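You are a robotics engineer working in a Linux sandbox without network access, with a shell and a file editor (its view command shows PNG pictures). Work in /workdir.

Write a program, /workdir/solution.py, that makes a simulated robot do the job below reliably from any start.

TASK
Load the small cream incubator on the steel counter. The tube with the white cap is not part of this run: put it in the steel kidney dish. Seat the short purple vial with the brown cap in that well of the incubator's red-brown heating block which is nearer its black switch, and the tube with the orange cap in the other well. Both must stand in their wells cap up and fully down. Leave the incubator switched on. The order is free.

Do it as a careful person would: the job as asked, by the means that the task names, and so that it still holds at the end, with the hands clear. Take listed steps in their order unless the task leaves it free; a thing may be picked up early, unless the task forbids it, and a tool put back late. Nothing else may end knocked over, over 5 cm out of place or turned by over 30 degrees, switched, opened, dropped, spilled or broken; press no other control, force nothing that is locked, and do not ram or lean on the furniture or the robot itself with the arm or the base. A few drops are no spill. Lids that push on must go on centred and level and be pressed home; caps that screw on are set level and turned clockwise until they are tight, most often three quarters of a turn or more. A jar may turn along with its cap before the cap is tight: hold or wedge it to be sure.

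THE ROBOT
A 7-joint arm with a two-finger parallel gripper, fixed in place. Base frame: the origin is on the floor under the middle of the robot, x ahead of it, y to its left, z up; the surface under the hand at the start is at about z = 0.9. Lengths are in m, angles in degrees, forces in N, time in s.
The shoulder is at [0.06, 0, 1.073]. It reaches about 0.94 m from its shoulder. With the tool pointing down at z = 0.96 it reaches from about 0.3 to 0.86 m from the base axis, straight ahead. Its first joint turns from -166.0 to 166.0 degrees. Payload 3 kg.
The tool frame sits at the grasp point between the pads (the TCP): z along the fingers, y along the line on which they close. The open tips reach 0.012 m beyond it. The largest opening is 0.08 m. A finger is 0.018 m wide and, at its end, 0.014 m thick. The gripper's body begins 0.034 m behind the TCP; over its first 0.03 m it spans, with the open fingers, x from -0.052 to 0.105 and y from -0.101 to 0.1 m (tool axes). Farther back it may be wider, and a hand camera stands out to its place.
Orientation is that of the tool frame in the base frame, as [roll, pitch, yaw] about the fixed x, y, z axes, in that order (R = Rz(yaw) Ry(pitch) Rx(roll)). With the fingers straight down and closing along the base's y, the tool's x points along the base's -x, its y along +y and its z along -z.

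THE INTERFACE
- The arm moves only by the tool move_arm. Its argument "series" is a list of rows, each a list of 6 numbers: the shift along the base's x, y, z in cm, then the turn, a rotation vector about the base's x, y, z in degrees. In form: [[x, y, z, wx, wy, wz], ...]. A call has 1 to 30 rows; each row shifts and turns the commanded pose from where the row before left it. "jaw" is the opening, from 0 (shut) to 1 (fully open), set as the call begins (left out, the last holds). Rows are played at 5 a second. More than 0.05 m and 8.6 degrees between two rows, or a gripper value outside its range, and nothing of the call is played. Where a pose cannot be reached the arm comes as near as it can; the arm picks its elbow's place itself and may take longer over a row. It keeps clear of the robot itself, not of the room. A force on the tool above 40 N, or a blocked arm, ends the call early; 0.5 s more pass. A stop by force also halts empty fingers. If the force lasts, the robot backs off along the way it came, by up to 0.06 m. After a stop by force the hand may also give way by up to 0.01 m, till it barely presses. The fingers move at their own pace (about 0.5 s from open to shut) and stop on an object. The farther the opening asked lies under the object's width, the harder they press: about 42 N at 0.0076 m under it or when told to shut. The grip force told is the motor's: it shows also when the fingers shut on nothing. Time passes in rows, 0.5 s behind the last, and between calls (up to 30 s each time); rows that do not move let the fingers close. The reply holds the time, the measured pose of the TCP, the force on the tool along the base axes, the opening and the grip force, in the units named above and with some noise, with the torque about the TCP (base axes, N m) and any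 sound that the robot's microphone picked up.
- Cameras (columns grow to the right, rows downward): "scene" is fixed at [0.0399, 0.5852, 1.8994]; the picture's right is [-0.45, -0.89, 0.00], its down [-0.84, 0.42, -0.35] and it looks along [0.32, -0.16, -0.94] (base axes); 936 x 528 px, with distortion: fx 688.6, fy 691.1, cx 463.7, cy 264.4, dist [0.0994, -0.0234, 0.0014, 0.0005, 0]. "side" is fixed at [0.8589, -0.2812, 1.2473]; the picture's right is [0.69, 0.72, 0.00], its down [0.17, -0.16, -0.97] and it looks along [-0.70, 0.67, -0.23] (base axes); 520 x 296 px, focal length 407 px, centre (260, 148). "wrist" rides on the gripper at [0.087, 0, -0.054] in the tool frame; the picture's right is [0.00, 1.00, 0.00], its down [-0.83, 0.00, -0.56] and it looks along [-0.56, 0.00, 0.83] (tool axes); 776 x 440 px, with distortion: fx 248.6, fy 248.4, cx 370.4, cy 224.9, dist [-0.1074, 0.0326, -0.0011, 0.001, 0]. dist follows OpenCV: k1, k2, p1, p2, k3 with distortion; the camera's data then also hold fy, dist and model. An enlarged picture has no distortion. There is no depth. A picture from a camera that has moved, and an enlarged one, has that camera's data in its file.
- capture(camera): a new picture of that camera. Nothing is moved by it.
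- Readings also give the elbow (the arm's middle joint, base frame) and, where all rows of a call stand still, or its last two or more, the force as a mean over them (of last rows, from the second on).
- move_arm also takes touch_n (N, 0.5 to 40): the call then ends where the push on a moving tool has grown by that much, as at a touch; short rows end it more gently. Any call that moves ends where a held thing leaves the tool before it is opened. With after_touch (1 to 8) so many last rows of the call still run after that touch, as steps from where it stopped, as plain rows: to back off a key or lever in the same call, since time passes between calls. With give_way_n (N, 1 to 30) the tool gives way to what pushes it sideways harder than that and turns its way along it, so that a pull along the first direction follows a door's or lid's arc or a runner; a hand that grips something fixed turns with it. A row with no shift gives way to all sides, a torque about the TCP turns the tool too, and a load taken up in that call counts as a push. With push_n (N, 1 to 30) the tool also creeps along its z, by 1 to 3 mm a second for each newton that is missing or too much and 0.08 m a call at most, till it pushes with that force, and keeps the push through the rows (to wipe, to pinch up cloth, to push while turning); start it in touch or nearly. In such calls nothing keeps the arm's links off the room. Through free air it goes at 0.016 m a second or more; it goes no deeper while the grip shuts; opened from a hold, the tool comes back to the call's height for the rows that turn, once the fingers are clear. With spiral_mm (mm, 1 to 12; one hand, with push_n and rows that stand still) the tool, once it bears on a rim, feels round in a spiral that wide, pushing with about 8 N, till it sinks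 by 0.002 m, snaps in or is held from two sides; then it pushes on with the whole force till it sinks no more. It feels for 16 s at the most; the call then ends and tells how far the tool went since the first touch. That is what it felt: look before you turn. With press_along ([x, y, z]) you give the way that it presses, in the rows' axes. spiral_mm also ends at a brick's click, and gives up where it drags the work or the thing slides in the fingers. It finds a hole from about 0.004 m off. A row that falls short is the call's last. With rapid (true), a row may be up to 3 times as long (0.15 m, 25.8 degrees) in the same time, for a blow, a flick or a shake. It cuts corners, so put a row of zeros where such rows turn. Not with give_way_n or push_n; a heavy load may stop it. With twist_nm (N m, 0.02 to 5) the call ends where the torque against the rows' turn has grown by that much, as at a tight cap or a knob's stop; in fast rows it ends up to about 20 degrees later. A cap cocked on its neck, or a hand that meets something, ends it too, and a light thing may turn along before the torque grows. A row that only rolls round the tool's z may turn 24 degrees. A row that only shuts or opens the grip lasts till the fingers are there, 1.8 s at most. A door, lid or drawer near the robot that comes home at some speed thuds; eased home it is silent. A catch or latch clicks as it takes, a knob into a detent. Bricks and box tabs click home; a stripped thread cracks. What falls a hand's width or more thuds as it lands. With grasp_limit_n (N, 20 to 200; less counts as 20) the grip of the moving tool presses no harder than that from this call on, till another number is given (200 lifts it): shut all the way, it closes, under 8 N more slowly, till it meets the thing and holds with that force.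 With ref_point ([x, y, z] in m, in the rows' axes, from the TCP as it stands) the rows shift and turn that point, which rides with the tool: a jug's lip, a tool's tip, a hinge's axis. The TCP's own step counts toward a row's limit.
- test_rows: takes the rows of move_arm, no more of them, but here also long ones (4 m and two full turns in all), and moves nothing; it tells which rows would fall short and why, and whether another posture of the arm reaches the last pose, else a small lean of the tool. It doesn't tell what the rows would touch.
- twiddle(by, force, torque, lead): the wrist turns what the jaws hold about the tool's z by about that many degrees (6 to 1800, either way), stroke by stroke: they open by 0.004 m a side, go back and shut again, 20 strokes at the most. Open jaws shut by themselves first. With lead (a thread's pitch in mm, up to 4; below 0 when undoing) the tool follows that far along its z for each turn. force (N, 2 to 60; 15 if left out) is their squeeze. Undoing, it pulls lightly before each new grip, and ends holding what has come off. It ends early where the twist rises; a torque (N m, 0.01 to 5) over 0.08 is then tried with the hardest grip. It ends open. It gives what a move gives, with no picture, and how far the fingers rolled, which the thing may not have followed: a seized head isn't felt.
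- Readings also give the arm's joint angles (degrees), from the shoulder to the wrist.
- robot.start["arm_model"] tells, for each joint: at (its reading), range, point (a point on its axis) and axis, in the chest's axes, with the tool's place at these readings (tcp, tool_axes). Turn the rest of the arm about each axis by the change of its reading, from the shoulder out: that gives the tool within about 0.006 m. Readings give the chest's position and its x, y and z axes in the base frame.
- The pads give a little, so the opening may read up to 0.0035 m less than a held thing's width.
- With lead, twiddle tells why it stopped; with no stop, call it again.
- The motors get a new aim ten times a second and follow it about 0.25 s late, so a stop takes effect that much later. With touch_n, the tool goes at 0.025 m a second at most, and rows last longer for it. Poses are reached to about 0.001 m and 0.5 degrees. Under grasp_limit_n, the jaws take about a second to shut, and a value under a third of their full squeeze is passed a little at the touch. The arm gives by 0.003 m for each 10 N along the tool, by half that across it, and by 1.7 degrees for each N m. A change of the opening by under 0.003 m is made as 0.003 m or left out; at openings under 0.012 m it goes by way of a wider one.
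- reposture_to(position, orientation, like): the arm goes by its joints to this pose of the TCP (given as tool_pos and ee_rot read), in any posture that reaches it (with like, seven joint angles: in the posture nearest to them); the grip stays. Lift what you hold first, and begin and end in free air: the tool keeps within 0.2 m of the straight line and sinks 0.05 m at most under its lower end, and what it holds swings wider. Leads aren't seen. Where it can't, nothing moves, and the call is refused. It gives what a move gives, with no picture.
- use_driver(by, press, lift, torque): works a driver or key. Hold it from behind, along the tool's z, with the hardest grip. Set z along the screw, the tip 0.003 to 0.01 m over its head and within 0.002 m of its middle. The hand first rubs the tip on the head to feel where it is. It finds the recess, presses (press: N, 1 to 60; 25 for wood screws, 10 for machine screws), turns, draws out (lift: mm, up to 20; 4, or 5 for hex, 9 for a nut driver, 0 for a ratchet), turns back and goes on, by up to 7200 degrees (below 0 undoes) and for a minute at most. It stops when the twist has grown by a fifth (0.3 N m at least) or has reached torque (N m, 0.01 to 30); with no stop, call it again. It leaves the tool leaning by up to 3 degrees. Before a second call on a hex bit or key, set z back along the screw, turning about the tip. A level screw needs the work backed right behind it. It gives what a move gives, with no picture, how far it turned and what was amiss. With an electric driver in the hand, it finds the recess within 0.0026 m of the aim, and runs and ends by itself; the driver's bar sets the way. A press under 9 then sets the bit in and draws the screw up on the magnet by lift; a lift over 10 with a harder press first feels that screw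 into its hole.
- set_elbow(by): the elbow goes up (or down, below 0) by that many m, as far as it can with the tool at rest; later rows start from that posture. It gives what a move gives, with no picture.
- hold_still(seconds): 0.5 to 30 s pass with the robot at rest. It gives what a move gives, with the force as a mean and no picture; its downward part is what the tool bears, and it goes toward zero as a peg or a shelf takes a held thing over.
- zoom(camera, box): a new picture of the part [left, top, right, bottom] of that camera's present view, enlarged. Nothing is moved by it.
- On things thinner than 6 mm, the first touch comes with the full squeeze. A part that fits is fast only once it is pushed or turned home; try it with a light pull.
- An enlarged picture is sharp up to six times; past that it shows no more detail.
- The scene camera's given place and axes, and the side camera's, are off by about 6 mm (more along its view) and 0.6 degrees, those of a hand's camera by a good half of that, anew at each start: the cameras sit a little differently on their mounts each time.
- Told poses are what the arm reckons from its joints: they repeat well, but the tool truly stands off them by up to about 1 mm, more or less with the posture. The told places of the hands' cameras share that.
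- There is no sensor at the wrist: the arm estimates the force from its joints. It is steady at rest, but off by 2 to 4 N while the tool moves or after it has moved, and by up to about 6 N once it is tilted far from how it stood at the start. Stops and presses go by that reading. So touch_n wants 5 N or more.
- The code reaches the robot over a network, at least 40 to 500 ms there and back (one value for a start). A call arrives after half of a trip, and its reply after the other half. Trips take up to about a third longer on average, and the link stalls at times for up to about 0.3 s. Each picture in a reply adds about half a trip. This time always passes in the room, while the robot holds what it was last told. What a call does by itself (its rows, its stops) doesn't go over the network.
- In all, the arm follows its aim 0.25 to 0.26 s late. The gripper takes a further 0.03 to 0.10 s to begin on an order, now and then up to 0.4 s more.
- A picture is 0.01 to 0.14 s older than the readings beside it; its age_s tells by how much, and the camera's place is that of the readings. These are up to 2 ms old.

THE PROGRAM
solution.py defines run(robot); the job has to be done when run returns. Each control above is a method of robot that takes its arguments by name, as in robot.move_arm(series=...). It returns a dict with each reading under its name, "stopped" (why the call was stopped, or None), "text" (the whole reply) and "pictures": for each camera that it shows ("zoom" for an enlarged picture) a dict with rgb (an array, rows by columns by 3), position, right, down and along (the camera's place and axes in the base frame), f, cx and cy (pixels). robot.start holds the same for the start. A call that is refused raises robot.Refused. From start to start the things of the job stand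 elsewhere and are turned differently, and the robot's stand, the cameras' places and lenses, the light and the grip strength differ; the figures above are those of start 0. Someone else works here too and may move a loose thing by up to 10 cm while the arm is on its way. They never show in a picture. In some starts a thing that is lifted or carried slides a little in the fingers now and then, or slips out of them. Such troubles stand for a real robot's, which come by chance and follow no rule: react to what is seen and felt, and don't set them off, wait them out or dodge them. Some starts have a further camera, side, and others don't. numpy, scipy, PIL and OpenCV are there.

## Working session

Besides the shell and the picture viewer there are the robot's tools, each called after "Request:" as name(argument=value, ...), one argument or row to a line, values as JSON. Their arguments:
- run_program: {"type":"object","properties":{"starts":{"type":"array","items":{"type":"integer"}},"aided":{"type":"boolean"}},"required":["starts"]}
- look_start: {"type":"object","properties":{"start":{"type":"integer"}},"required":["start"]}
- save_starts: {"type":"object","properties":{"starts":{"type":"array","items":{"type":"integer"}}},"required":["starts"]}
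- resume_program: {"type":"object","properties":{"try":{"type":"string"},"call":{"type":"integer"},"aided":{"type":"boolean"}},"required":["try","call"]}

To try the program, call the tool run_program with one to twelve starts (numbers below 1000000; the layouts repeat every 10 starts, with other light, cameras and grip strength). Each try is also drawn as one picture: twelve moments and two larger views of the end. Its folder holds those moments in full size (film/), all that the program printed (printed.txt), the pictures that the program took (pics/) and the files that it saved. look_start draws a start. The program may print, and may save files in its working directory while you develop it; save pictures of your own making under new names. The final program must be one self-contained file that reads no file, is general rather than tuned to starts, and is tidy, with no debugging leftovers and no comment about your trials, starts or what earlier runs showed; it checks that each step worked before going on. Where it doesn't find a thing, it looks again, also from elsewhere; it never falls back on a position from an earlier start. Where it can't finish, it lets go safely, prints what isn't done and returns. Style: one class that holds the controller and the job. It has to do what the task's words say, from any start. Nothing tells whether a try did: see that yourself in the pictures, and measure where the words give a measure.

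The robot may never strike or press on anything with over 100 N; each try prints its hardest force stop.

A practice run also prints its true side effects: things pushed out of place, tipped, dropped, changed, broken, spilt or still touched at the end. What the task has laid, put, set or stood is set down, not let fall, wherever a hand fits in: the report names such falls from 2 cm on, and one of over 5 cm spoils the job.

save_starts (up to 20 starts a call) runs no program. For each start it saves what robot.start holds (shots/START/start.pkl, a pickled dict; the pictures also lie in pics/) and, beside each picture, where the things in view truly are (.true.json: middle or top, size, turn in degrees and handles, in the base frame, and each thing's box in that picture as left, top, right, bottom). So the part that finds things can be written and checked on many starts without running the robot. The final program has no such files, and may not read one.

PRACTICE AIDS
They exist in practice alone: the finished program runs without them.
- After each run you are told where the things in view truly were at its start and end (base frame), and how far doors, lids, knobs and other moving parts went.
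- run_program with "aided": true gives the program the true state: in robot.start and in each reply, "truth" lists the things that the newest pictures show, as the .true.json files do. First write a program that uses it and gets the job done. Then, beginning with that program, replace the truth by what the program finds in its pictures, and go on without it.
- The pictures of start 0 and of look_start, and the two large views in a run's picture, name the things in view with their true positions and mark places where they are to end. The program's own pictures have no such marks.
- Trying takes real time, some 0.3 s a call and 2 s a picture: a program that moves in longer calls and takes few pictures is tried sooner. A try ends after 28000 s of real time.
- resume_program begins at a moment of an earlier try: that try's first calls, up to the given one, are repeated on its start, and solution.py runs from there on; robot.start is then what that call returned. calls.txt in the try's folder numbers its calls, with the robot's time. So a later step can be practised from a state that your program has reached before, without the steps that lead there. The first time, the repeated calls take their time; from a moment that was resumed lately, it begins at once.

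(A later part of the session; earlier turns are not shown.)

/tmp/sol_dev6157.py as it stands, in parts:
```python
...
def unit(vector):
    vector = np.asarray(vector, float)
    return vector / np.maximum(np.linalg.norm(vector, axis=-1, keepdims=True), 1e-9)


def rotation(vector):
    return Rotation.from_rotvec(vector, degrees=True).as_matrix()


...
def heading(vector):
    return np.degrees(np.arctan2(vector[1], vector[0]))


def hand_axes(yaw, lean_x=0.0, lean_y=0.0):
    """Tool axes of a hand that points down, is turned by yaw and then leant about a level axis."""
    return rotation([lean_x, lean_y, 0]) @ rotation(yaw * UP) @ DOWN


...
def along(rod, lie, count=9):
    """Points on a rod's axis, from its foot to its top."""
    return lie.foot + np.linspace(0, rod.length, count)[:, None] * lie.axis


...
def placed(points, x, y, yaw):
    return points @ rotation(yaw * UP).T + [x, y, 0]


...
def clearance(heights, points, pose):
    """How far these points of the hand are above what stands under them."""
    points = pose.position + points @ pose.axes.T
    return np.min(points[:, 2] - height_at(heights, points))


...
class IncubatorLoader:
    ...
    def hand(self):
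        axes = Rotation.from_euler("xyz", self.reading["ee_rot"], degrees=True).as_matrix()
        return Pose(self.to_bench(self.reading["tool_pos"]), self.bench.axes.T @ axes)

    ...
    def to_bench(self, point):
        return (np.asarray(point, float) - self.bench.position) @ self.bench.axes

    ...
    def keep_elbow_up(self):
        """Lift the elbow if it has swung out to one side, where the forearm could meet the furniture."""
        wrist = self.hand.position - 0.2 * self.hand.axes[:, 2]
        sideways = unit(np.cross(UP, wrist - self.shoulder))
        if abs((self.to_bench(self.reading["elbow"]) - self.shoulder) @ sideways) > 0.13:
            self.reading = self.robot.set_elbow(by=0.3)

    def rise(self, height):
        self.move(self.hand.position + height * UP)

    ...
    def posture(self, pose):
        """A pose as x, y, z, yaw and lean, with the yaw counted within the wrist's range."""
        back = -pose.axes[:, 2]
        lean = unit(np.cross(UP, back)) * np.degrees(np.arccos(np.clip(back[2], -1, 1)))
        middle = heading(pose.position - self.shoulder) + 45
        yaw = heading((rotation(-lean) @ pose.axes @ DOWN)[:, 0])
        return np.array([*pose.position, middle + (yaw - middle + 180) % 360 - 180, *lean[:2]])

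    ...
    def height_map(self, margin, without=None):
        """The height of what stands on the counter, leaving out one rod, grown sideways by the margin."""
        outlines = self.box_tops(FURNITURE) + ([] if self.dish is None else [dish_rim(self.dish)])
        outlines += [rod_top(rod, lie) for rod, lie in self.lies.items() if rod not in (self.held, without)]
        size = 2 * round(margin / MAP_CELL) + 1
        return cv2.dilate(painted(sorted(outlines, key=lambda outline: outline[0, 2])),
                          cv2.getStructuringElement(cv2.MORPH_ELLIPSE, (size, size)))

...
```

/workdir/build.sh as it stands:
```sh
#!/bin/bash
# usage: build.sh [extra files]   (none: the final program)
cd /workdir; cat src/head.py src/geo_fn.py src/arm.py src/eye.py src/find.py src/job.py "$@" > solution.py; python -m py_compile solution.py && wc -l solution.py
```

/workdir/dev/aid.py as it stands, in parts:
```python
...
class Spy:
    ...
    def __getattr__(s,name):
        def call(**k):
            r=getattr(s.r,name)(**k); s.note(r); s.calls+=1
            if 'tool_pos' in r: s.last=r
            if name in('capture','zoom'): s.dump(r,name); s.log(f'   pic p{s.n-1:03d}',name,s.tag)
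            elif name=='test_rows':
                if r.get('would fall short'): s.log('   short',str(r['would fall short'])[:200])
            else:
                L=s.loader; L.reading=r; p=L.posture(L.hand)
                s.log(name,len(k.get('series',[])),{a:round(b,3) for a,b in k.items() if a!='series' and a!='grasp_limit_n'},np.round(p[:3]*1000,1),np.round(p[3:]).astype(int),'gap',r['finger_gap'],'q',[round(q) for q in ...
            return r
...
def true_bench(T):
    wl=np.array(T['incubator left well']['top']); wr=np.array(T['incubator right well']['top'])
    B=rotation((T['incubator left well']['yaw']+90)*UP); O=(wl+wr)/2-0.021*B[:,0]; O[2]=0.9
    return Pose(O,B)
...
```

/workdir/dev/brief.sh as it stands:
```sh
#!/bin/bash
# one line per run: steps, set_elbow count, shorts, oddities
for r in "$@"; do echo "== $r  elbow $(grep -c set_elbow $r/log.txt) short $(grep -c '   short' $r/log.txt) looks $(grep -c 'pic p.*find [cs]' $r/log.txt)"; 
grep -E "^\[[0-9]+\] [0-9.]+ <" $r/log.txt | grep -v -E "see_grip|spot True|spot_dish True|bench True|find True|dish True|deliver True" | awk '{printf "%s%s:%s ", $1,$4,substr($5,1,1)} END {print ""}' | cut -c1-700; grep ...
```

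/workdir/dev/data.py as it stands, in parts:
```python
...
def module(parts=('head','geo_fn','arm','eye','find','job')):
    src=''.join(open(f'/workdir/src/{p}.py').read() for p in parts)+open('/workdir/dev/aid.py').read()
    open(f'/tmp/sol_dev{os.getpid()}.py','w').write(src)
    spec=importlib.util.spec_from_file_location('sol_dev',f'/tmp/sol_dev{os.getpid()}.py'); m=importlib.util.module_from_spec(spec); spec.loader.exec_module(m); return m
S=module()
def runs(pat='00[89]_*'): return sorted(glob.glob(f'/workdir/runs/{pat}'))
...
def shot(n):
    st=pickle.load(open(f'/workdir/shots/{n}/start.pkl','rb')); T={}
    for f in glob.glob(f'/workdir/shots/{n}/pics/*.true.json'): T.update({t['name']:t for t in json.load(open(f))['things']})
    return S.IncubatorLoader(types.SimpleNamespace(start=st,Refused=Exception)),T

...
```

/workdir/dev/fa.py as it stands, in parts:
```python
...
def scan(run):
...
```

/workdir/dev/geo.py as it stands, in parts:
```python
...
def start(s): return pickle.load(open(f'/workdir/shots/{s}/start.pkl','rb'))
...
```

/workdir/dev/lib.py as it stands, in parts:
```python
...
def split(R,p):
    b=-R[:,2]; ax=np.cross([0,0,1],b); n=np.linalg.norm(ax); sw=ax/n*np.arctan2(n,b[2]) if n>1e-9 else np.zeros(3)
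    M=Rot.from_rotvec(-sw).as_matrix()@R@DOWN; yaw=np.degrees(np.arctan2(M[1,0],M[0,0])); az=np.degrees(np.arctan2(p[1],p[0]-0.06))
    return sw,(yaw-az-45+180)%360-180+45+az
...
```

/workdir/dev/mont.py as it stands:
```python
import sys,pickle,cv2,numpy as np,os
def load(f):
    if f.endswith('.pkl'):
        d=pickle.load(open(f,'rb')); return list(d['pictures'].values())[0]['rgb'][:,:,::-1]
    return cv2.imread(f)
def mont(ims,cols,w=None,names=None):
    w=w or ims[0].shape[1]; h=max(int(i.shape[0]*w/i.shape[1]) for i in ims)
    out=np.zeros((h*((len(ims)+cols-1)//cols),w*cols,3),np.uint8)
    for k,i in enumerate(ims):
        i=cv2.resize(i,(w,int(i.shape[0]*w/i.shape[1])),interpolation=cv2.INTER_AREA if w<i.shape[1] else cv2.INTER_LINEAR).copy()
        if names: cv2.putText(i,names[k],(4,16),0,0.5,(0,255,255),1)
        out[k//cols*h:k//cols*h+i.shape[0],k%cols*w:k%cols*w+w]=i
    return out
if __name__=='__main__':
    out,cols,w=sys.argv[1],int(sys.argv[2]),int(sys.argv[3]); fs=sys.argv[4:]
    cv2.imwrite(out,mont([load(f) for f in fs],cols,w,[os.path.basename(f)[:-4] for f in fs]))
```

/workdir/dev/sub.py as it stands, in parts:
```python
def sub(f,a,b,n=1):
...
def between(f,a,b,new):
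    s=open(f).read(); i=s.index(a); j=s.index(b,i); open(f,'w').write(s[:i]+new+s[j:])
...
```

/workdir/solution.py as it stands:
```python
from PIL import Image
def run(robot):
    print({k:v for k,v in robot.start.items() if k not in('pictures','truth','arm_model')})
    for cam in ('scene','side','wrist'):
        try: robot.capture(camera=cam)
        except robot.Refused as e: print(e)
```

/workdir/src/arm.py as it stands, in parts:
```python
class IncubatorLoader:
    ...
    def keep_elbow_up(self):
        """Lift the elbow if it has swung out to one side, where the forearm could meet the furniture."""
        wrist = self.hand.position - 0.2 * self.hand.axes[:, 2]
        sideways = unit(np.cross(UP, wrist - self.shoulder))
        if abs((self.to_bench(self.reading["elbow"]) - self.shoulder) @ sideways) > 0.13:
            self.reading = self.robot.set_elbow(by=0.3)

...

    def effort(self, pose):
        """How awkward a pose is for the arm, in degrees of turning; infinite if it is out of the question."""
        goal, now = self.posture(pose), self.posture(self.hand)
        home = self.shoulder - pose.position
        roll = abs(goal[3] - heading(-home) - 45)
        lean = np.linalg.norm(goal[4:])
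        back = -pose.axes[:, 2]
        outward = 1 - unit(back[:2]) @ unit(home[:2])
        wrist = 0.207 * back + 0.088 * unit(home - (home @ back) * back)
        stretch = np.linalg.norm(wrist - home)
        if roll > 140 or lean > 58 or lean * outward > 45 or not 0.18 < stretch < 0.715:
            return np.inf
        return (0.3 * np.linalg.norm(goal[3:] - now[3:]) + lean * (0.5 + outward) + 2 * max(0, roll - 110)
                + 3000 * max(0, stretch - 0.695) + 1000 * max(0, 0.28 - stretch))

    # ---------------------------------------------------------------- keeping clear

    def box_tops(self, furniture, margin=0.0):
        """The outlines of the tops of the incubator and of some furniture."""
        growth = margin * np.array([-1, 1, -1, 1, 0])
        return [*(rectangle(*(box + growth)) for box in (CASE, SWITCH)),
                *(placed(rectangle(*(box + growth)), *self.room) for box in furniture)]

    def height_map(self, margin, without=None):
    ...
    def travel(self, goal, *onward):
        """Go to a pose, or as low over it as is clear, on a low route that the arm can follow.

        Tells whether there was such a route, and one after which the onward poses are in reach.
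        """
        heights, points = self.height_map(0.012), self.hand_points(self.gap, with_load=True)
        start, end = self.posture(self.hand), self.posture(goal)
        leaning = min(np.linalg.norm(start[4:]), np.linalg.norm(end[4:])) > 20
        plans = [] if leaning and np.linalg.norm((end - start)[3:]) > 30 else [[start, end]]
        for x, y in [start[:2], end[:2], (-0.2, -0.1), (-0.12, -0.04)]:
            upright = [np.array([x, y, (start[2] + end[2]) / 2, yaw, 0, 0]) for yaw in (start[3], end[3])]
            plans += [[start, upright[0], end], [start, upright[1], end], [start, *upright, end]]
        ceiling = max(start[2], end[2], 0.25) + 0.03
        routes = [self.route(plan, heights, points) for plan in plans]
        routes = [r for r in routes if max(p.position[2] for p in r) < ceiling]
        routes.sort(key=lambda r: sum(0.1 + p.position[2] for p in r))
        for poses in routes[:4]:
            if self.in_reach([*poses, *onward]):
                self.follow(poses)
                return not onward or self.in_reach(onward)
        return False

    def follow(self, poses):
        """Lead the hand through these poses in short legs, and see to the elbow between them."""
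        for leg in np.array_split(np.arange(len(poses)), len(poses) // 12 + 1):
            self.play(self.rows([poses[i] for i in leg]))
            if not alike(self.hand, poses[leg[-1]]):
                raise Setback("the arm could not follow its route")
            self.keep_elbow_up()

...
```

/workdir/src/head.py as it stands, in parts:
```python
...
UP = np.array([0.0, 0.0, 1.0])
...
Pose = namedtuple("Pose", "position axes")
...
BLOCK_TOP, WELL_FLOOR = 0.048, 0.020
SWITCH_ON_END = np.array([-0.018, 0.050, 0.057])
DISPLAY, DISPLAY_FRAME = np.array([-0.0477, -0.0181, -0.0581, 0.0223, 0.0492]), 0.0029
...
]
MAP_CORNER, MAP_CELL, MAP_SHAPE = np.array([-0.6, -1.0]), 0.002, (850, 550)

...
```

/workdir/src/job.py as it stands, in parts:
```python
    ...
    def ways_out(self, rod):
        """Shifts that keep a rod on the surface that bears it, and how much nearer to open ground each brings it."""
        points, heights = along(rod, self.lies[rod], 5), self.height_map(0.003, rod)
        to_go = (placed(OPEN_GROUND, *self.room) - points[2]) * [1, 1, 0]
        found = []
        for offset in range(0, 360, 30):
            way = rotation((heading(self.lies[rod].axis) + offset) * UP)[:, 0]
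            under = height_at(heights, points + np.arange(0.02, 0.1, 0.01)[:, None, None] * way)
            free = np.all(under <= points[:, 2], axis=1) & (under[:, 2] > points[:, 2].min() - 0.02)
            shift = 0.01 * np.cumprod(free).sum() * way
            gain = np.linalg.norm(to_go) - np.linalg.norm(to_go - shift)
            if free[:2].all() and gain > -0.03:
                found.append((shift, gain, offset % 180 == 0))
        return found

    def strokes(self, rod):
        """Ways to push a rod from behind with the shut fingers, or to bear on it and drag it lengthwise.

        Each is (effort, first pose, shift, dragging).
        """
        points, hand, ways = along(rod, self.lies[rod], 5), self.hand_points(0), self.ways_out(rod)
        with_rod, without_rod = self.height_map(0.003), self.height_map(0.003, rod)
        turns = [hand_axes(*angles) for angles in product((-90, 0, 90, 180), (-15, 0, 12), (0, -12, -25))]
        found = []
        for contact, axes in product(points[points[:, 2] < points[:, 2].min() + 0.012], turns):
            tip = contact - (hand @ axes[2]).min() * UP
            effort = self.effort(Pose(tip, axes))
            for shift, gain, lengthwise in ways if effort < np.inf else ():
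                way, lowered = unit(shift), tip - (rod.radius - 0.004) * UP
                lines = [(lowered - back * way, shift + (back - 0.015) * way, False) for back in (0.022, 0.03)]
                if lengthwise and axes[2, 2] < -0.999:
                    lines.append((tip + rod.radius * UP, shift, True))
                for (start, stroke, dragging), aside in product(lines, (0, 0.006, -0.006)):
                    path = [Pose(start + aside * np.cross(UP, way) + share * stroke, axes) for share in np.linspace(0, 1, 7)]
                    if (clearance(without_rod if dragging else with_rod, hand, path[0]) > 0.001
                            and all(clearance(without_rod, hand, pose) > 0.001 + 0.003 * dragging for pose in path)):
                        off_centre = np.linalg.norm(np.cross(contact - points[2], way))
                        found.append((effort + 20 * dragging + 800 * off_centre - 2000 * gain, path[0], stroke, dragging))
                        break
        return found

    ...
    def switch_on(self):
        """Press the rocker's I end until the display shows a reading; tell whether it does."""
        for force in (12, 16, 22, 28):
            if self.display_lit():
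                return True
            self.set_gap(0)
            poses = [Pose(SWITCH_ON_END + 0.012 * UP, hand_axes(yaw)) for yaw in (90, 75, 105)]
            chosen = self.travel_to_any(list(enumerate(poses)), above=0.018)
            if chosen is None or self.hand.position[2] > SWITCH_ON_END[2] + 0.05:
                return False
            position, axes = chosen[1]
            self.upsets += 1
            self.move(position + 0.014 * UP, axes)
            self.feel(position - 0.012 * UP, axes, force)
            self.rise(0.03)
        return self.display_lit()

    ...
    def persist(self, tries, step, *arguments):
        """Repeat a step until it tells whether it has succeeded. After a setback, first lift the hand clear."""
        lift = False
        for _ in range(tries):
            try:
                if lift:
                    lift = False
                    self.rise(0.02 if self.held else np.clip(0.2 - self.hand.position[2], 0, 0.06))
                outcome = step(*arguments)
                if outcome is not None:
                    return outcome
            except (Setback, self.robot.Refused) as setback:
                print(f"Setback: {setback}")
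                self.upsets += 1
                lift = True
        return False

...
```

```bash
cd /workdir/dev && cat > fa2.py <<'EOF'
from fa import *
run=runs(sys.argv[1])[0]
qs=[re.search(r" q (\[[^\]]*\])",l).group(1) for l in open(run+'/log.txt') if ' q [' in l]
for r,q in zip(scan(run),qs): print(f'{r[0]*1000:4.0f} e{r[2]*1000:5.0f}',r[3][:14].ljust(14),r[4][:80].ljust(72),q)
EOF
python fa2.py 016_start36
```

```text
 214 e    2 measure_bench  [3] 4.5 move_arm 6 {} [-96.1 -90.4 303.3] [0 0 0]                        [20, -3, 6, 102, 0, 81, 26]
 142 e   -6 measure_bench  [4] 6.4 move_arm 6 {} [-22.2 -29.7 250. ] [0 0 0]                        [21, 15, 7, 87, -2, 78, 29]
  92 e   -9 measure_bench  [7] 9.0 move_arm 4 {} [ 14.4  -0.4 201.2] [0 0 0]                        [22, 26, 7, 78, -3, 76, 29]
  71 e  -20 measure_bench  [10] 11.7 move_arm 7 {} [  3.2  16.  174.6] [54  0  0]                   [17, 27, 15, 82, -6, 72, -22]
  55 e  -30 measure_bench  [11] 13.6 move_arm 6 {} [ -4.9  30.6 155.1] [100   0   0]                [14, 28, 21, 84, -11, 70, -63]
  95 e  -27 measure_bench  [14] 16.2 move_arm 7 {} [-34.9   2.8 162.2] [143   5  -9]                [4, 14, 28, 106, -9, 51, -107]
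 129 e  -10 measure_bench  [15] 18.1 move_arm 6 {} [-60.3 -21.7 167.9] [180  10 -18]                [-3, 4, 32, 122, -4, 35, -149]
 219 e   42 find_dish      [18] 21.2 move_arm 8 {} [-134.9 -152.1  224.4] [164   4  -8]             [-6, -18, 24, 131, 10, 57, -152]
 322 e   54 find_dish      [19] 23.4 move_arm 7 {} [-199.6 -265.4  271.2] [150   0   0]             [-12, -30, 16, 132, 8, 76, -150]
 228 e  142 find counterwe [22] 28.1 move_arm 10 {} [-238.3  -85.8  233.7] [ 90   9 -12]            [-8, -39, 36, 143, 29, 58, -80]
 245 e   84 find counterwe [23] 29.4 set_elbow 0 {'by': 0.3} [-238.4  -86.   234.5] [ 90   9 -12]   [7, -34, 23, 144, 18, 54, -71]
 359 e   72 find counterwe [26] 34.7 move_arm 10 {} [-274.5 -278.9  238.5] [ 60   2 -15]            [-5, -54, 10, 157, 11, 62, -62]
 274 e  140 find counterwe [29] 39.4 move_arm 7 {} [-272.8 -149.7  187.9] [ 30   7 -13]             [-1, -47, 28, 158, 27, 53, -23]
 203 e   42 find counterwe [32] 44.2 move_arm 11 {} [ -78.  -138.9  233.5] [  0   5 -14]            [-24, -12, 41, 124, 11, 50, 11]
 130 e  -50 find counterwe [35] 49.5 move_arm 8 {} [ -4.5 -13.3 214.2] [  0   7 -13]                [-16, 17, 48, 101, -16, 53, 38]
 130 e  -50 pick counterwe [37] 54.0 move_arm 2 {'jaw': 0.45} [ -4.6 -13.7 214. ] [  0   7 -13]     [-16, 17, 48, 101, -16, 53, 37]
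 111 e  -77 pick counterwe [39] 56.5 move_arm 7 {} [  6.   -4.3 165.8] [45  4 -6]                   [-14, 29, 51, 93, -25, 62, -3]
 105 e  -92 pick counterwe [40] 58.5 move_arm 7 {} [ 16.1   4.3 117.7] [90  0  0]                   [-12, 41, 53, 84, -34, 72, -44]
  99 e  -95 spot counterwe [42] 60.0 move_arm 1 {} [ 15.3   4.3 118. ] [90  0  0]                   [-12, 41, 54, 85, -34, 71, -44]
 107 e -102 spot counterwe [43] 62.9 move_arm 3 {'touch_n': 8} [15.8  4.3 61.7] [90  0  0]          [-12, 45, 52, 88, -37, 66, -42]
 107 e -102 spot counterwe [44] 64.6 move_arm 2 {'jaw': 0.0} [15.8  4.2 61.6] [91  0  0]            [-12, 45, 52, 88, -37, 66, -43]
 102 e  -99 spot counterwe [45] 65.7 move_arm 2 {} [15.7  4.3 81.6] [91  0  0]                      [-12, 43, 53, 87, -36, 68, -44]
 217 e  -90 put_in_dish    [48] 69.4 move_arm 10 {} [-110.8 -124.    74.1] [106   0   0]            [-56, 19, 79, 128, -24, 51, -66]
 382 e -194 put_in_dish    [49] 71.9 move_arm 9 {} [-235.7 -253.9   71.4] [121   0   0]             [-112, 42, 120, 156, -44, 57, -78]
 328 e  -58 put_in_dish    [50] 73.6 set_elbow 0 {'by': 0.3} [-235.2 -253.3   72. ] [121   0   0]   [-146, 24, 155, 158, -14, 45, -100]
 331 e  -60 spot_dish      [53] 75.8 move_arm 1 {} [-235.3 -254.4   71.9] [121   0   0]             [-146, 24, 154, 158, -14, 45, -100]
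 343 e  -76 spot_dish      [54] 81.2 move_arm 24 {'touch_n': 6} [-235.  -254.7   17.6] [121   0   0] [-128, 19, 134, 160, -23, 36, -94]
 344 e  -76 spot_dish      [55] 82.8 move_arm 2 {'jaw': 0.245} [-235.  -254.6   17.9] [121   0   0] [-128, 19, 134, 160, -24, 36, -94]
 346 e -104 spot_dish      [56] 84.1 move_arm 3 {} [-235.4 -255.1   72.6] [121   0   0]             [-131, 28, 139, 157, -25, 48, -92]
 416 e -204 find counterwe [58] 87.1 move_arm 10 {} [-267.1 -248.6  169.7] [ 60   3 -15]            [-130, 57, 144, 162, -40, 59, -17]
 389 e -111 find counterwe [59] 88.5 set_elbow 0 {'by': 0.3} [-266.9 -249.1  169.2] [ 60   3 -15]   [-149, 50, 160, 164, -22, 50, -32]
 389 e -167 find_dish      [62] 92.5 move_arm 6 {} [-240.7 -266.6  271.9] [60  0  0]                [-125, 45, 146, 137, -24, 84, -28]
 364 e  -78 find_dish      [63] 94.0 set_elbow 0 {'by': 0.3} [-240.1 -266.5  271.6] [60  0  0]      [-149, 38, 163, 138, -11, 79, -41]
 206 e  -35 display_lit    [66] 98.5 move_arm 10 {} [-123.6 -123.   215.8] [60  0  0]               [-112, 10, 137, 120, -8, 67, -32]
  45 e   61 display_lit    [67] 101.0 move_arm 9 {} [-19.7   5.  164.6] [60  0  0]                  [-116, -27, 138, 91, 19, 70, -42]
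  45 e   61 display_lit    [69] 102.8 move_arm 2 {'jaw': 0.0} [-20.4   5.4 164.2] [60  0  0]        [-116, -27, 138, 91, 19, 70, -42]
   6 e   66 display_lit    [71] 105.0 move_arm 5 {} [-17.5  49.5  87.7] [90  0  0]                  [-118, -35, 142, 89, 23, 64, -71]
   9 e   67 display_lit    [72] 105.9 move_arm 1 {} [-17.9  50.2  82.8] [90  0  0]                  [-118, -35, 142, 90, 23, 63, -71]
  -2 e   69 display_lit    [73] 108.7 move_arm 11 {'touch_n': 12} [-16.7  50.1  70.5] [90  0  0]    [-117, -36, 142, 90, 24, 62, -72]
  -1 e   68 display_lit    [74] 109.8 move_arm 2 {} [-18.5  50.9  99.6] [90  0  0]                  [-116, -35, 140, 88, 23, 65, -71]
  47 e   59 display_lit    [76] 111.5 move_arm 4 {} [-33.1   8.8 164.6] [90  0  0]                  [-114, -25, 137, 93, 18, 69, -71]
 216 e  -63 find spore tes [79] 114.6 move_arm 9 {} [-197.   -23.7  166.3] [ 89   9 -13]            [-104, 18, 141, 140, -19, 41, -39]
 109 e   15 pick spore tes [82] 118.0 move_arm 4 {} [-163.8  -17.3  100.9] [90  0  0]               [-96, -4, 130, 127, 4, 51, -58]
 109 e   15 pick spore tes [83] 119.3 move_arm 2 {'jaw': 0.45} [-163.7  -17.2  100.7] [90  0  0]    [-96, -4, 130, 127, 4, 51, -58]
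 115 e   11 spot spore tes [85] 120.8 move_arm 1 {} [-163.7  -18.9  100.4] [90  0  0]               [-96, -3, 130, 128, 3, 50, -58]
 102 e   35 spot spore tes [86] 123.6 move_arm 3 {'touch_n': 8} [-165.7  -19.    46.1] [90  0  0]   [-100, -10, 134, 130, 10, 44, -62]
 102 e   35 spot spore tes [87] 125.3 move_arm 2 {'jaw': 0.0} [-165.5  -19.    46.2] [90  0  0]     [-100, -10, 134, 130, 10, 44, -62]
 107 e   26 spot spore tes [88] 126.4 move_arm 2 {} [-164.8  -18.8   66.8] [90  0  0]               [-98, -7, 132, 129, 7, 46, -60]
  23 e   67 put_in_well    [91] 130.0 move_arm 10 {} [ 21.1  28.5 109.2] [110   1   0]              [-122, -39, 140, 81, 26, 69, -95]
  20 e   69 see_grip spore [93] 131.6 move_arm 1 {} [ 21.   28.1 109.7] [110   0  -1]               [-121, -39, 139, 81, 26, 69, -94]
  18 e   74 see_grip spore [94] 136.5 move_arm 20 {'touch_n': 6} [21.2 28.3 65.8] [110   1  -1]     [-121, -42, 140, 84, 29, 64, -96]
  18 e   74 see_grip spore [95] 137.8 move_arm 2 {'jaw': 0.4} [21.2 28.3 65.8] [110   1  -1]        [-121, -42, 140, 84, 29, 64, -96]
  21 e   71 see_grip spore [96] 139.1 move_arm 3 {} [ 21.1  28.1 120.2] [110   1  -1]               [-120, -39, 137, 80, 27, 70, -95]
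  55 e   67 find spore tes [98] 141.2 move_arm 5 {} [-14.5  25.1 185.9] [ 90   8 -13]               [-104, -22, 128, 101, 23, 52, -74]
 191 e  -69 find cell flui [101] 145.5 move_arm 8 {} [-156.4  -25.4  174.9] [ 90   8 -13]           [-92, 16, 127, 133, -19, 43, -42]
 323 e -139 find cell flui [102] 147.6 move_arm 7 {} [-281.1  -69.3  164.7] [ 90   9 -12]           [-105, 39, 143, 154, -33, 48, -28]
 360 e -123 pick cell flui [105] 151.5 move_arm 8 {} [-273.6  -64.9  118. ] [135   4 -29]           [-103, 34, 141, 159, -64, 39, -48]
 376 e  -83 pick cell flui [106] 153.8 move_arm 8 {} [-264.2  -59.2   72.1] [180   0 -45]           [-99, 23, 140, 159, -95, 40, -61]
 376 e  -83 pick cell flui [107] 155.1 move_arm 2 {'jaw': 0.45} [-264.2  -59.3   72.1] [180   0 -45] [-99, 23, 140, 159, -94, 40, -61]
 376 e  -79 spot cell flui [109] 156.6 move_arm 1 {} [-262.9  -60.2   72.1] [180   0 -45]           [-99, 22, 140, 159, -94, 40, -62]
 375 e  -38 spot cell flui [110] 159.8 move_arm 3 {'touch_n': 8} [-262.4  -60.2   19.3] [180  -1 -45] [-96, 10, 137, 157, -104, 34, -47]
 375 e  -38 spot cell flui [111] 162.0 move_arm 2 {'jaw': 0.0} [-262.6  -60.3   19.5] [180   0 -45] [-96, 10, 137, 157, -104, 34, -47]
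 377 e  -61 spot cell flui [112] 163.1 move_arm 2 {} [-262.9  -60.1   39.5] [180   0 -45]           [-97, 16, 137, 158, -100, 37, -53]
 293 e  -41 put_in_well    [115] 167.0 move_arm 11 {} [-202.8  -51.3   55.6] [122   0 -26]          [-92, 9, 124, 149, -60, 25, -37]
 122 e   30 put_in_well    [116] 169.9 move_arm 11 {} [-137.1  -44.    73.2] [57  0 -6]             [-90, -7, 121, 131, 5, 40, -29]
 120 e   52 put_in_well    [117] 172.7 move_arm 10 {} [ 12.6 -37.4 117. ] [ 40  28 -34]             [-117, -20, 143, 116, 81, 17, -82]
 122 e   52 see_grip cell  [119] 174.2 move_arm 1 {} [ 12.1 -37.1 116.7] [ 40  28 -34]              [-117, -20, 143, 116, 82, 17, -82]
 131 e   73 see_grip cell  [120] 179.1 move_arm 20 {'touch_n': 6} [ 12.  -37.3  73.9] [ 40  29 -34] [-113, -26, 138, 115, 96, 20, -92]
 130 e   73 see_grip cell  [121] 180.4 move_arm 2 {'jaw': 0.4} [ 12.  -37.2  73.9] [ 40  28 -34]    [-113, -26, 138, 115, 95, 20, -91]
 119 e   66 see_grip cell  [122] 181.7 move_arm 3 {} [ 11.7 -37.4 128.1] [ 40  28 -34]              [-108, -21, 133, 116, 82, 20, -80]
  93 e   98 find cell flui [124] 183.7 move_arm 5 {} [ -2.8 -39.7 187.2] [ 30   7 -13]              [-94, -26, 111, 105, 33, 53, -25]
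 189 e  136 find counterwe [127] 188.3 move_arm 9 {} [-140.1 -152.7  178.6] [ 30   4 -14]           [-39, -30, 56, 139, 34, 48, -35]
 211 e   60 find counterwe [128] 189.9 set_elbow 0 {'by': 0.3} [-140.2 -152.7  178.3] [ 30   4 -14] [-13, -20, 32, 140, 15, 43, -21]
 324 e   93 find counterwe [129] 192.2 move_arm 8 {} [-263.2 -253.9  170.2] [ 30   3 -15]           [-5, -49, 17, 164, 18, 49, -32]
 328 e   70 find_dish      [132] 196.6 move_arm 6 {} [-245.8 -259.3  271.6] [30  0  0]              [-10, -38, 15, 138, 9, 79, -29]
 190 e   20 display_lit    [135] 201.3 move_arm 10 {} [-120.3 -124.3  216.1] [30  0  0]             [-8, -8, 29, 120, 4, 67, -11]
  95 e  -45 display_lit    [136] 203.8 move_arm 9 {} [ -9.2  -5.1 164.2] [30  0  0]                 [1, 25, 33, 89, -15, 70, 6]
 105 e  -39 find spore tes [139] 205.4 move_arm 2 {} [ -3.1  17.1 187.6] [ 30   8 -13]              [-2, 18, 34, 100, -14, 50, 8]
 144 e  -28 find cell flui [142] 209.0 move_arm 4 {} [ -5.9 -40.1 215.4] [ 30   7 -13]              [-7, 12, 34, 104, -8, 52, 0]
 214 e   27 find cell flui [145] 213.4 move_arm 8 {} [-127.7 -116.2  285.5] [30  0  0]              [-10, -10, 31, 112, 5, 77, -11]
```

```bash
cd /workdir/dev && cat sub.py && cat > e9.py <<'EOF'
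from sub import *
sub(H,'''SWITCH_ON_END = np.array([-0.018, 0.050, 0.057])''','''SWITCH_ON_END = np.array([-0.018, 0.053, 0.057])''')
sub(H,'''MAP_CORNER, MAP_CELL''','''AUTOCLAVE_CORNER = np.array([-0.260, 0.154, 0.0])  # the forearm has to stay in front of it or to its right
MAP_CORNER, MAP_CELL''')
sub(A,'''        """Lift the elbow if it has swung out to one side, where the forearm could meet the furniture."""
        wrist = self.hand.position - 0.2 * self.hand.axes[:, 2]
        sideways = unit(np.cross(UP, wrist - self.shoulder))
        if abs((self.to_bench(self.reading["elbow"]) - self.shoulder) @ sideways) > 0.13:
''','''        """Lift the elbow if it has swung out, above all to the left, where the forearm comes near the autoclave."""
        wrist = self.hand.position - 0.2 * self.hand.axes[:, 2]
        left = unit(np.cross(UP, wrist - self.shoulder))
        if not -0.13 < (self.to_bench(self.reading["elbow"]) - self.shoulder) @ left < 0.04:
''')
sub(A,'''        wrist = 0.207 * back + 0.088 * unit(home - (home @ back) * back)
        stretch = np.linalg.norm(wrist - home)
        if roll > 140 or lean > 58 or lean * outward > 45 or not 0.18 < stretch < 0.715:
            return np.inf
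        return (0.3 * np.linalg.norm(goal[3:] - now[3:]) + lean * (0.5 + outward) + 2 * max(0, roll - 110)
                + 3000 * max(0, stretch - 0.695) + 1000 * max(0, 0.28 - stretch))
''','''        wrist = pose.position + 0.207 * back + 0.088 * unit(home - (home @ back) * back)
        stretch = np.linalg.norm(wrist - self.shoulder)
        ahead = unit((wrist - self.shoulder) * [1, 1, 0])
        forearm_bulge = wrist + 0.06 * ahead + 0.13 * np.cross(UP, ahead)
        leeway = np.max((placed(AUTOCLAVE_CORNER, *self.room) - forearm_bulge)[:2])
        if roll > 140 or lean > 58 or lean * outward > 45 or not 0.18 < stretch < 0.715 or leeway < 0:
            return np.inf
        return (0.3 * np.linalg.norm(goal[3:] - now[3:]) + lean * (0.5 + outward) + 2 * max(0, roll - 110)
                + 3000 * max(0, stretch - 0.695) + 1000 * max(0, 0.28 - stretch) + 1500 * max(0, 0.04 - leeway))
''')
sub(A,'''        for leg in np.array_split(np.arange(len(poses)), len(poses) // 12 + 1):''','''        for leg in np.array_split(np.arange(len(poses)), len(poses) // 9 + 1):''')
sub(J,'''            poses = [Pose(SWITCH_ON_END + 0.012 * UP, hand_axes(yaw)) for yaw in (90, 75, 105)]
''','''            turns = [hand_axes(yaw, lean_x=8) for yaw in (90, 75, 105)]  # leant away from the autoclave
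            poses = [Pose(SWITCH_ON_END - 0.012 * axes[:, 2], axes) for axes in turns]
''')
sub(J,'''                    self.rise(0.02 if self.held else np.clip(0.2 - self.hand.position[2], 0, 0.06))
''','''                    self.rise(0.02 if self.held else np.clip(0.2 - self.hand.position[2], 0, 0.06))
                    self.keep_elbow_up()
''')
EOF
python e9.py && cd .. && python - <<'EOF'
import re
s=open('/workdir/dev/aid.py').read()
s=s.replace("(r['stopped'] or '')[:60],r.get('heard',''))","(r['stopped'] or '')[:60],r.get('heard',''),*[l for l in r['text'].splitlines() if 'leant' in l or 'struck' in l or 'heard' in l])")
open('/workdir/dev/aid.py','w').write(s)
EOF
sed -i 's/block|limit|thud/block|limit|thud|leant/' dev/brief.sh; ./build.sh dev/aid.py; cd dev; python - <<'EOF'
from data import *
import time
for n in sorted(int(x.split('/')[-1]) for x in glob.glob('/workdir/shots/*')):
    L,T=shot(n)
    try: L.bench=S.true_bench(T)
    except KeyError: continue
    sh=L.shoulder
    def lee(p,axes):
        back=-axes[:,2]; home=sh-p; w=p+0.207*back+0.088*S.unit(home-(home@back)*back); a=S.unit((w-sh)*[1,1,0]); b=w+.06*a+.13*np.cross(S.UP,a); return round(1000*np.max((S.AUTOCLAVE_CORNER-b)[:2]))
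    print(n,sh[:2],round(S.heading(-sh)),'vial',lee(np.array([.021,.03,.066]),S.hand_axes(110)),'switch',lee(S.SWITCH_ON_END,S.hand_axes(90,8)),'white',lee(np.array([.016,.005,.06]),S.hand_axes(90)),'measure',lee(np.array([-.005,.031,.155]),S.hand_axes(90)))
EOF
```

```text
def sub(f,a,b,n=1):
    s=open(f).read(); assert s.count(a)>=1,(f,a); assert n==0 or s.count(a)==n,(f,a,s.count(a)); open(f,'w').write(s.replace(a,b))
def between(f,a,b,new):
    s=open(f).read(); i=s.index(a); j=s.index(b,i); open(f,'w').write(s[:i]+new+s[j:])
H,G,A,E,F,J=[f'/workdir/src/{n}.py' for n in 'head geo_fn arm eye find job'.split()]
1377 solution.py
0 [-0.62 -0.31] 27 vial 23 switch 31 white 45 measure 23
1 [-0.57 -0.31] 29 vial 26 switch 34 white 48 measure 27
2 [-0.55 -0.37] 34 vial 34 switch 42 white 56 measure 35
3 [-0.65 -0.27] 23 vial 17 switch 24 white 40 measure 17
4 [-0.55 -0.37] 34 vial 34 switch 42 white 56 measure 35
5 [-0.55 -0.32] 30 vial 28 switch 36 white 50 measure 29
6 [-0.6  -0.32] 28 vial 24 switch 33 white 47 measure 25
7 [-0.6  -0.32] 28 vial 25 switch 33 white 47 measure 25
8 [-0.6  -0.32] 28 vial 24 switch 33 white 47 measure 25
9 [-0.67 -0.36] 29 vial 25 switch 33 white 48 measure 26
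10 [-0.62 -0.31] 27 vial 23 switch 31 white 45 measure 23
11 [-0.57 -0.31] 29 vial 26 switch 34 white 48 measure 27
12 [-0.55 -0.37] 34 vial 34 switch 42 white 56 measure 35
13 [-0.65 -0.27] 23 vial 17 switch 24 white 40 measure 17
14 [-0.55 -0.37] 34 vial 34 switch 42 white 56 measure 35
15 [-0.55 -0.32] 30 vial 28 switch 36 white 50 measure 29
16 [-0.6  -0.32] 28 vial 24 switch 33 white 47 measure 25
17 [-0.6  -0.32] 28 vial 24 switch 33 white 47 measure 25
18 [-0.6  -0.32] 28 vial 24 switch 33 white 47 measure 25
19 [-0.67 -0.36] 29 vial 25 switch 33 white 48 measure 26
```

```bash
cd /workdir/dev && cat > e10.py <<'EOF'
from sub import *
between(A,'    def effort(self, pose):','    # ---------------------------------------------------------------- keeping clear','''    def wrist_at(self, pose):
        back, home = -pose.axes[:, 2], self.shoulder - pose.position
        return pose.position + 0.207 * back + 0.088 * unit(home - (home @ back) * back)

    def leeway(self, pose):
        """How far the bulge on the forearm's left stays from the autoclave."""
        wrist = self.wrist_at(pose)
        ahead = unit((wrist - self.shoulder) * [1, 1, 0])
        bulge = wrist + 0.06 * ahead + 0.13 * np.cross(UP, ahead)
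        return np.max((placed(AUTOCLAVE_CORNER, *self.room) - bulge)[:2])

    def effort(self, pose):
        """How awkward a pose is for the arm, in degrees of turning; infinite if it is out of the question."""
        goal, now = self.posture(pose), self.posture(self.hand)
        home = self.shoulder - pose.position
        roll = abs(goal[3] - heading(-home) - 45)
        lean = np.linalg.norm(goal[4:])
        outward = 1 + unit(pose.axes[:2, 2]) @ unit(home[:2])
        stretch, leeway = np.linalg.norm(self.wrist_at(pose) - self.shoulder), self.leeway(pose)
        if roll > 140 or lean > 58 or lean * outward > 45 or not 0.18 < stretch < 0.715 or leeway < 0:
            return np.inf
        return (0.3 * np.linalg.norm(goal[3:] - now[3:]) + lean * (0.5 + outward) + 2 * max(0, roll - 110)
                + 3000 * max(0, stretch - 0.695) + 1000 * max(0, 0.28 - stretch) + 1500 * max(0, 0.04 - leeway))

''')
sub(A,'''        wrist = self.hand.position - 0.2 * self.hand.axes[:, 2]
        left = unit(np.cross(UP, wrist - self.shoulder))
''','''        left = unit(np.cross(UP, self.wrist_at(self.hand) - self.shoulder))
''')
sub(A,'''        ceiling = max(start[2], end[2], 0.25) + 0.03
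''','''        ceiling, least_leeway = max(start[2], end[2], 0.25) + 0.03, min(0, self.leeway(self.hand) - 0.005)
''')
sub(A,'''        routes = [r for r in routes if max(p.position[2] for p in r) < ceiling]
''','''        routes = [r for r in routes if all(p.position[2] < ceiling and self.leeway(p) > least_leeway for p in r)]
''')
sub(J,'''        for offset in range(0, 360, 30):
            way = rotation((heading(self.lies[rod].axis) + offset) * UP)[:, 0]
''','''        for angle in [*range(0, 360, 30), heading(axis), heading(-axis)]:
            way = rotation(angle * UP)[:, 0]
''')
sub(J,'''        points, heights = along(rod, self.lies[rod], 5), self.height_map(0.003, rod)
''','''        points, axis, heights = along(rod, self.lies[rod], 5), self.lies[rod].axis, self.height_map(0.003, rod)
''')
sub(J,'''found.append((shift, gain, offset % 180 == 0))''','''found.append((shift, gain, abs(way @ unit(axis * [1, 1, 0])) > 0.97))''')
sub(J,'''                            and all(clearance(without_rod, hand, pose) > 0.001 + 0.003 * dragging for pose in path)):
''','''                            and all(clearance(without_rod, hand, pose) > 0.001 + 0.003 * dragging for pose in path)
                            and self.leeway(path[-1]) > 0):
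''')
EOF
python e10.py && cat t8.py
```

```text
from data import *
import time,warnings; warnings.simplefilter('ignore')
run='/workdir/runs/'+sys.argv[1]
def job(seed):
    d=load(run+'/p010.pkl'); L=restored(run,d); rng=np.random.default_rng(seed); out=[]
    base={S.VIAL:S.Lie(np.array([*S.VIAL.well,S.WELL_FLOOR]),S.UP)} if seed%2 else {}
    L.lies={}; solid=L.height_map(0.008)
    while len(out)<int(sys.argv[2]):
        rod=S.ORANGE if seed%2 else S.RODS[rng.integers(2)]
        c=np.array([rng.uniform(-.1,.14),rng.uniform(-.2,.14),rod.cap_radius]); a=S.rotation(rng.uniform(0,360)*S.UP)[:,0]
        h=S.height_at(solid,c)
        if abs(h-.042)<.001 and c[0]>-.06 and c[1]<-.18 or abs(h-.048)<.001: c[2]+=h
        lie=S.Lie(c-rod.length/2*a,a)
        if (S.height_at(solid,S.along(rod,lie))>c[2]).any(): continue
        if base and S.overlap(rod,lie,S.VIAL,base[S.VIAL]): continue
        L.lies={**base,rod:lie}; t=time.time()
        maps=L.height_maps(rod)
        k='slant' if L.grasps(rod,lie,maps) else 'across' if L.makeshift_grasps(rod,lie,maps) else 'push' if L.strokes(rod) else 'none'
        out.append((rod.cap,k,S.along(rod,lie,2),time.time()-t))
    return out
if __name__=='__main__':
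    import multiprocessing as mp; cv2.setNumThreads(1)
    with mp.get_context('fork').Pool(2) as P: rows=sum(P.map(job,range(4)),[])
    d=load(run+'/p010.pkl'); L=restored(run,d); L.lies={}; print(L.shoulder)
    hm=L.height_map(0); k=4; x0,x1,y0,y1=120,420,240,600
    im=cv2.cvtColor(cv2.resize(np.uint8(255-np.clip(hm[y0:y1,x0:x1]*900,0,160)),None,fx=k,fy=k,interpolation=0),cv2.COLOR_GRAY2BGR)
    col=dict(slant=(0,180,0),across=(200,150,0),push=(0,140,255),none=(0,0,255))
    for cap,kind,p,_ in rows:
        q=np.int32(((p[:,:2]-S.MAP_CORNER)/S.MAP_CELL-[x0,y0])*k); cv2.line(im,tuple(q[0]),tuple(q[1]),col[kind],2 if kind in('none','push') else 1,cv2.LINE_AA); cv2.circle(im,tuple(q[1]),4,col[kind],-1)
    cv2.imwrite('/workdir/v/a.png',cv2.resize(np.ascontiguousarray(im.transpose(1,0,2)[::-1,::-1]),None,fx=.8,fy=.8,interpolation=cv2.INTER_AREA))
    from collections import Counter; print(Counter(r[:2] for r in rows),max(r[3] for r in rows))
```

```bash
cd /workdir && ./build.sh dev/aid.py
```

```text
1383 solution.py
```

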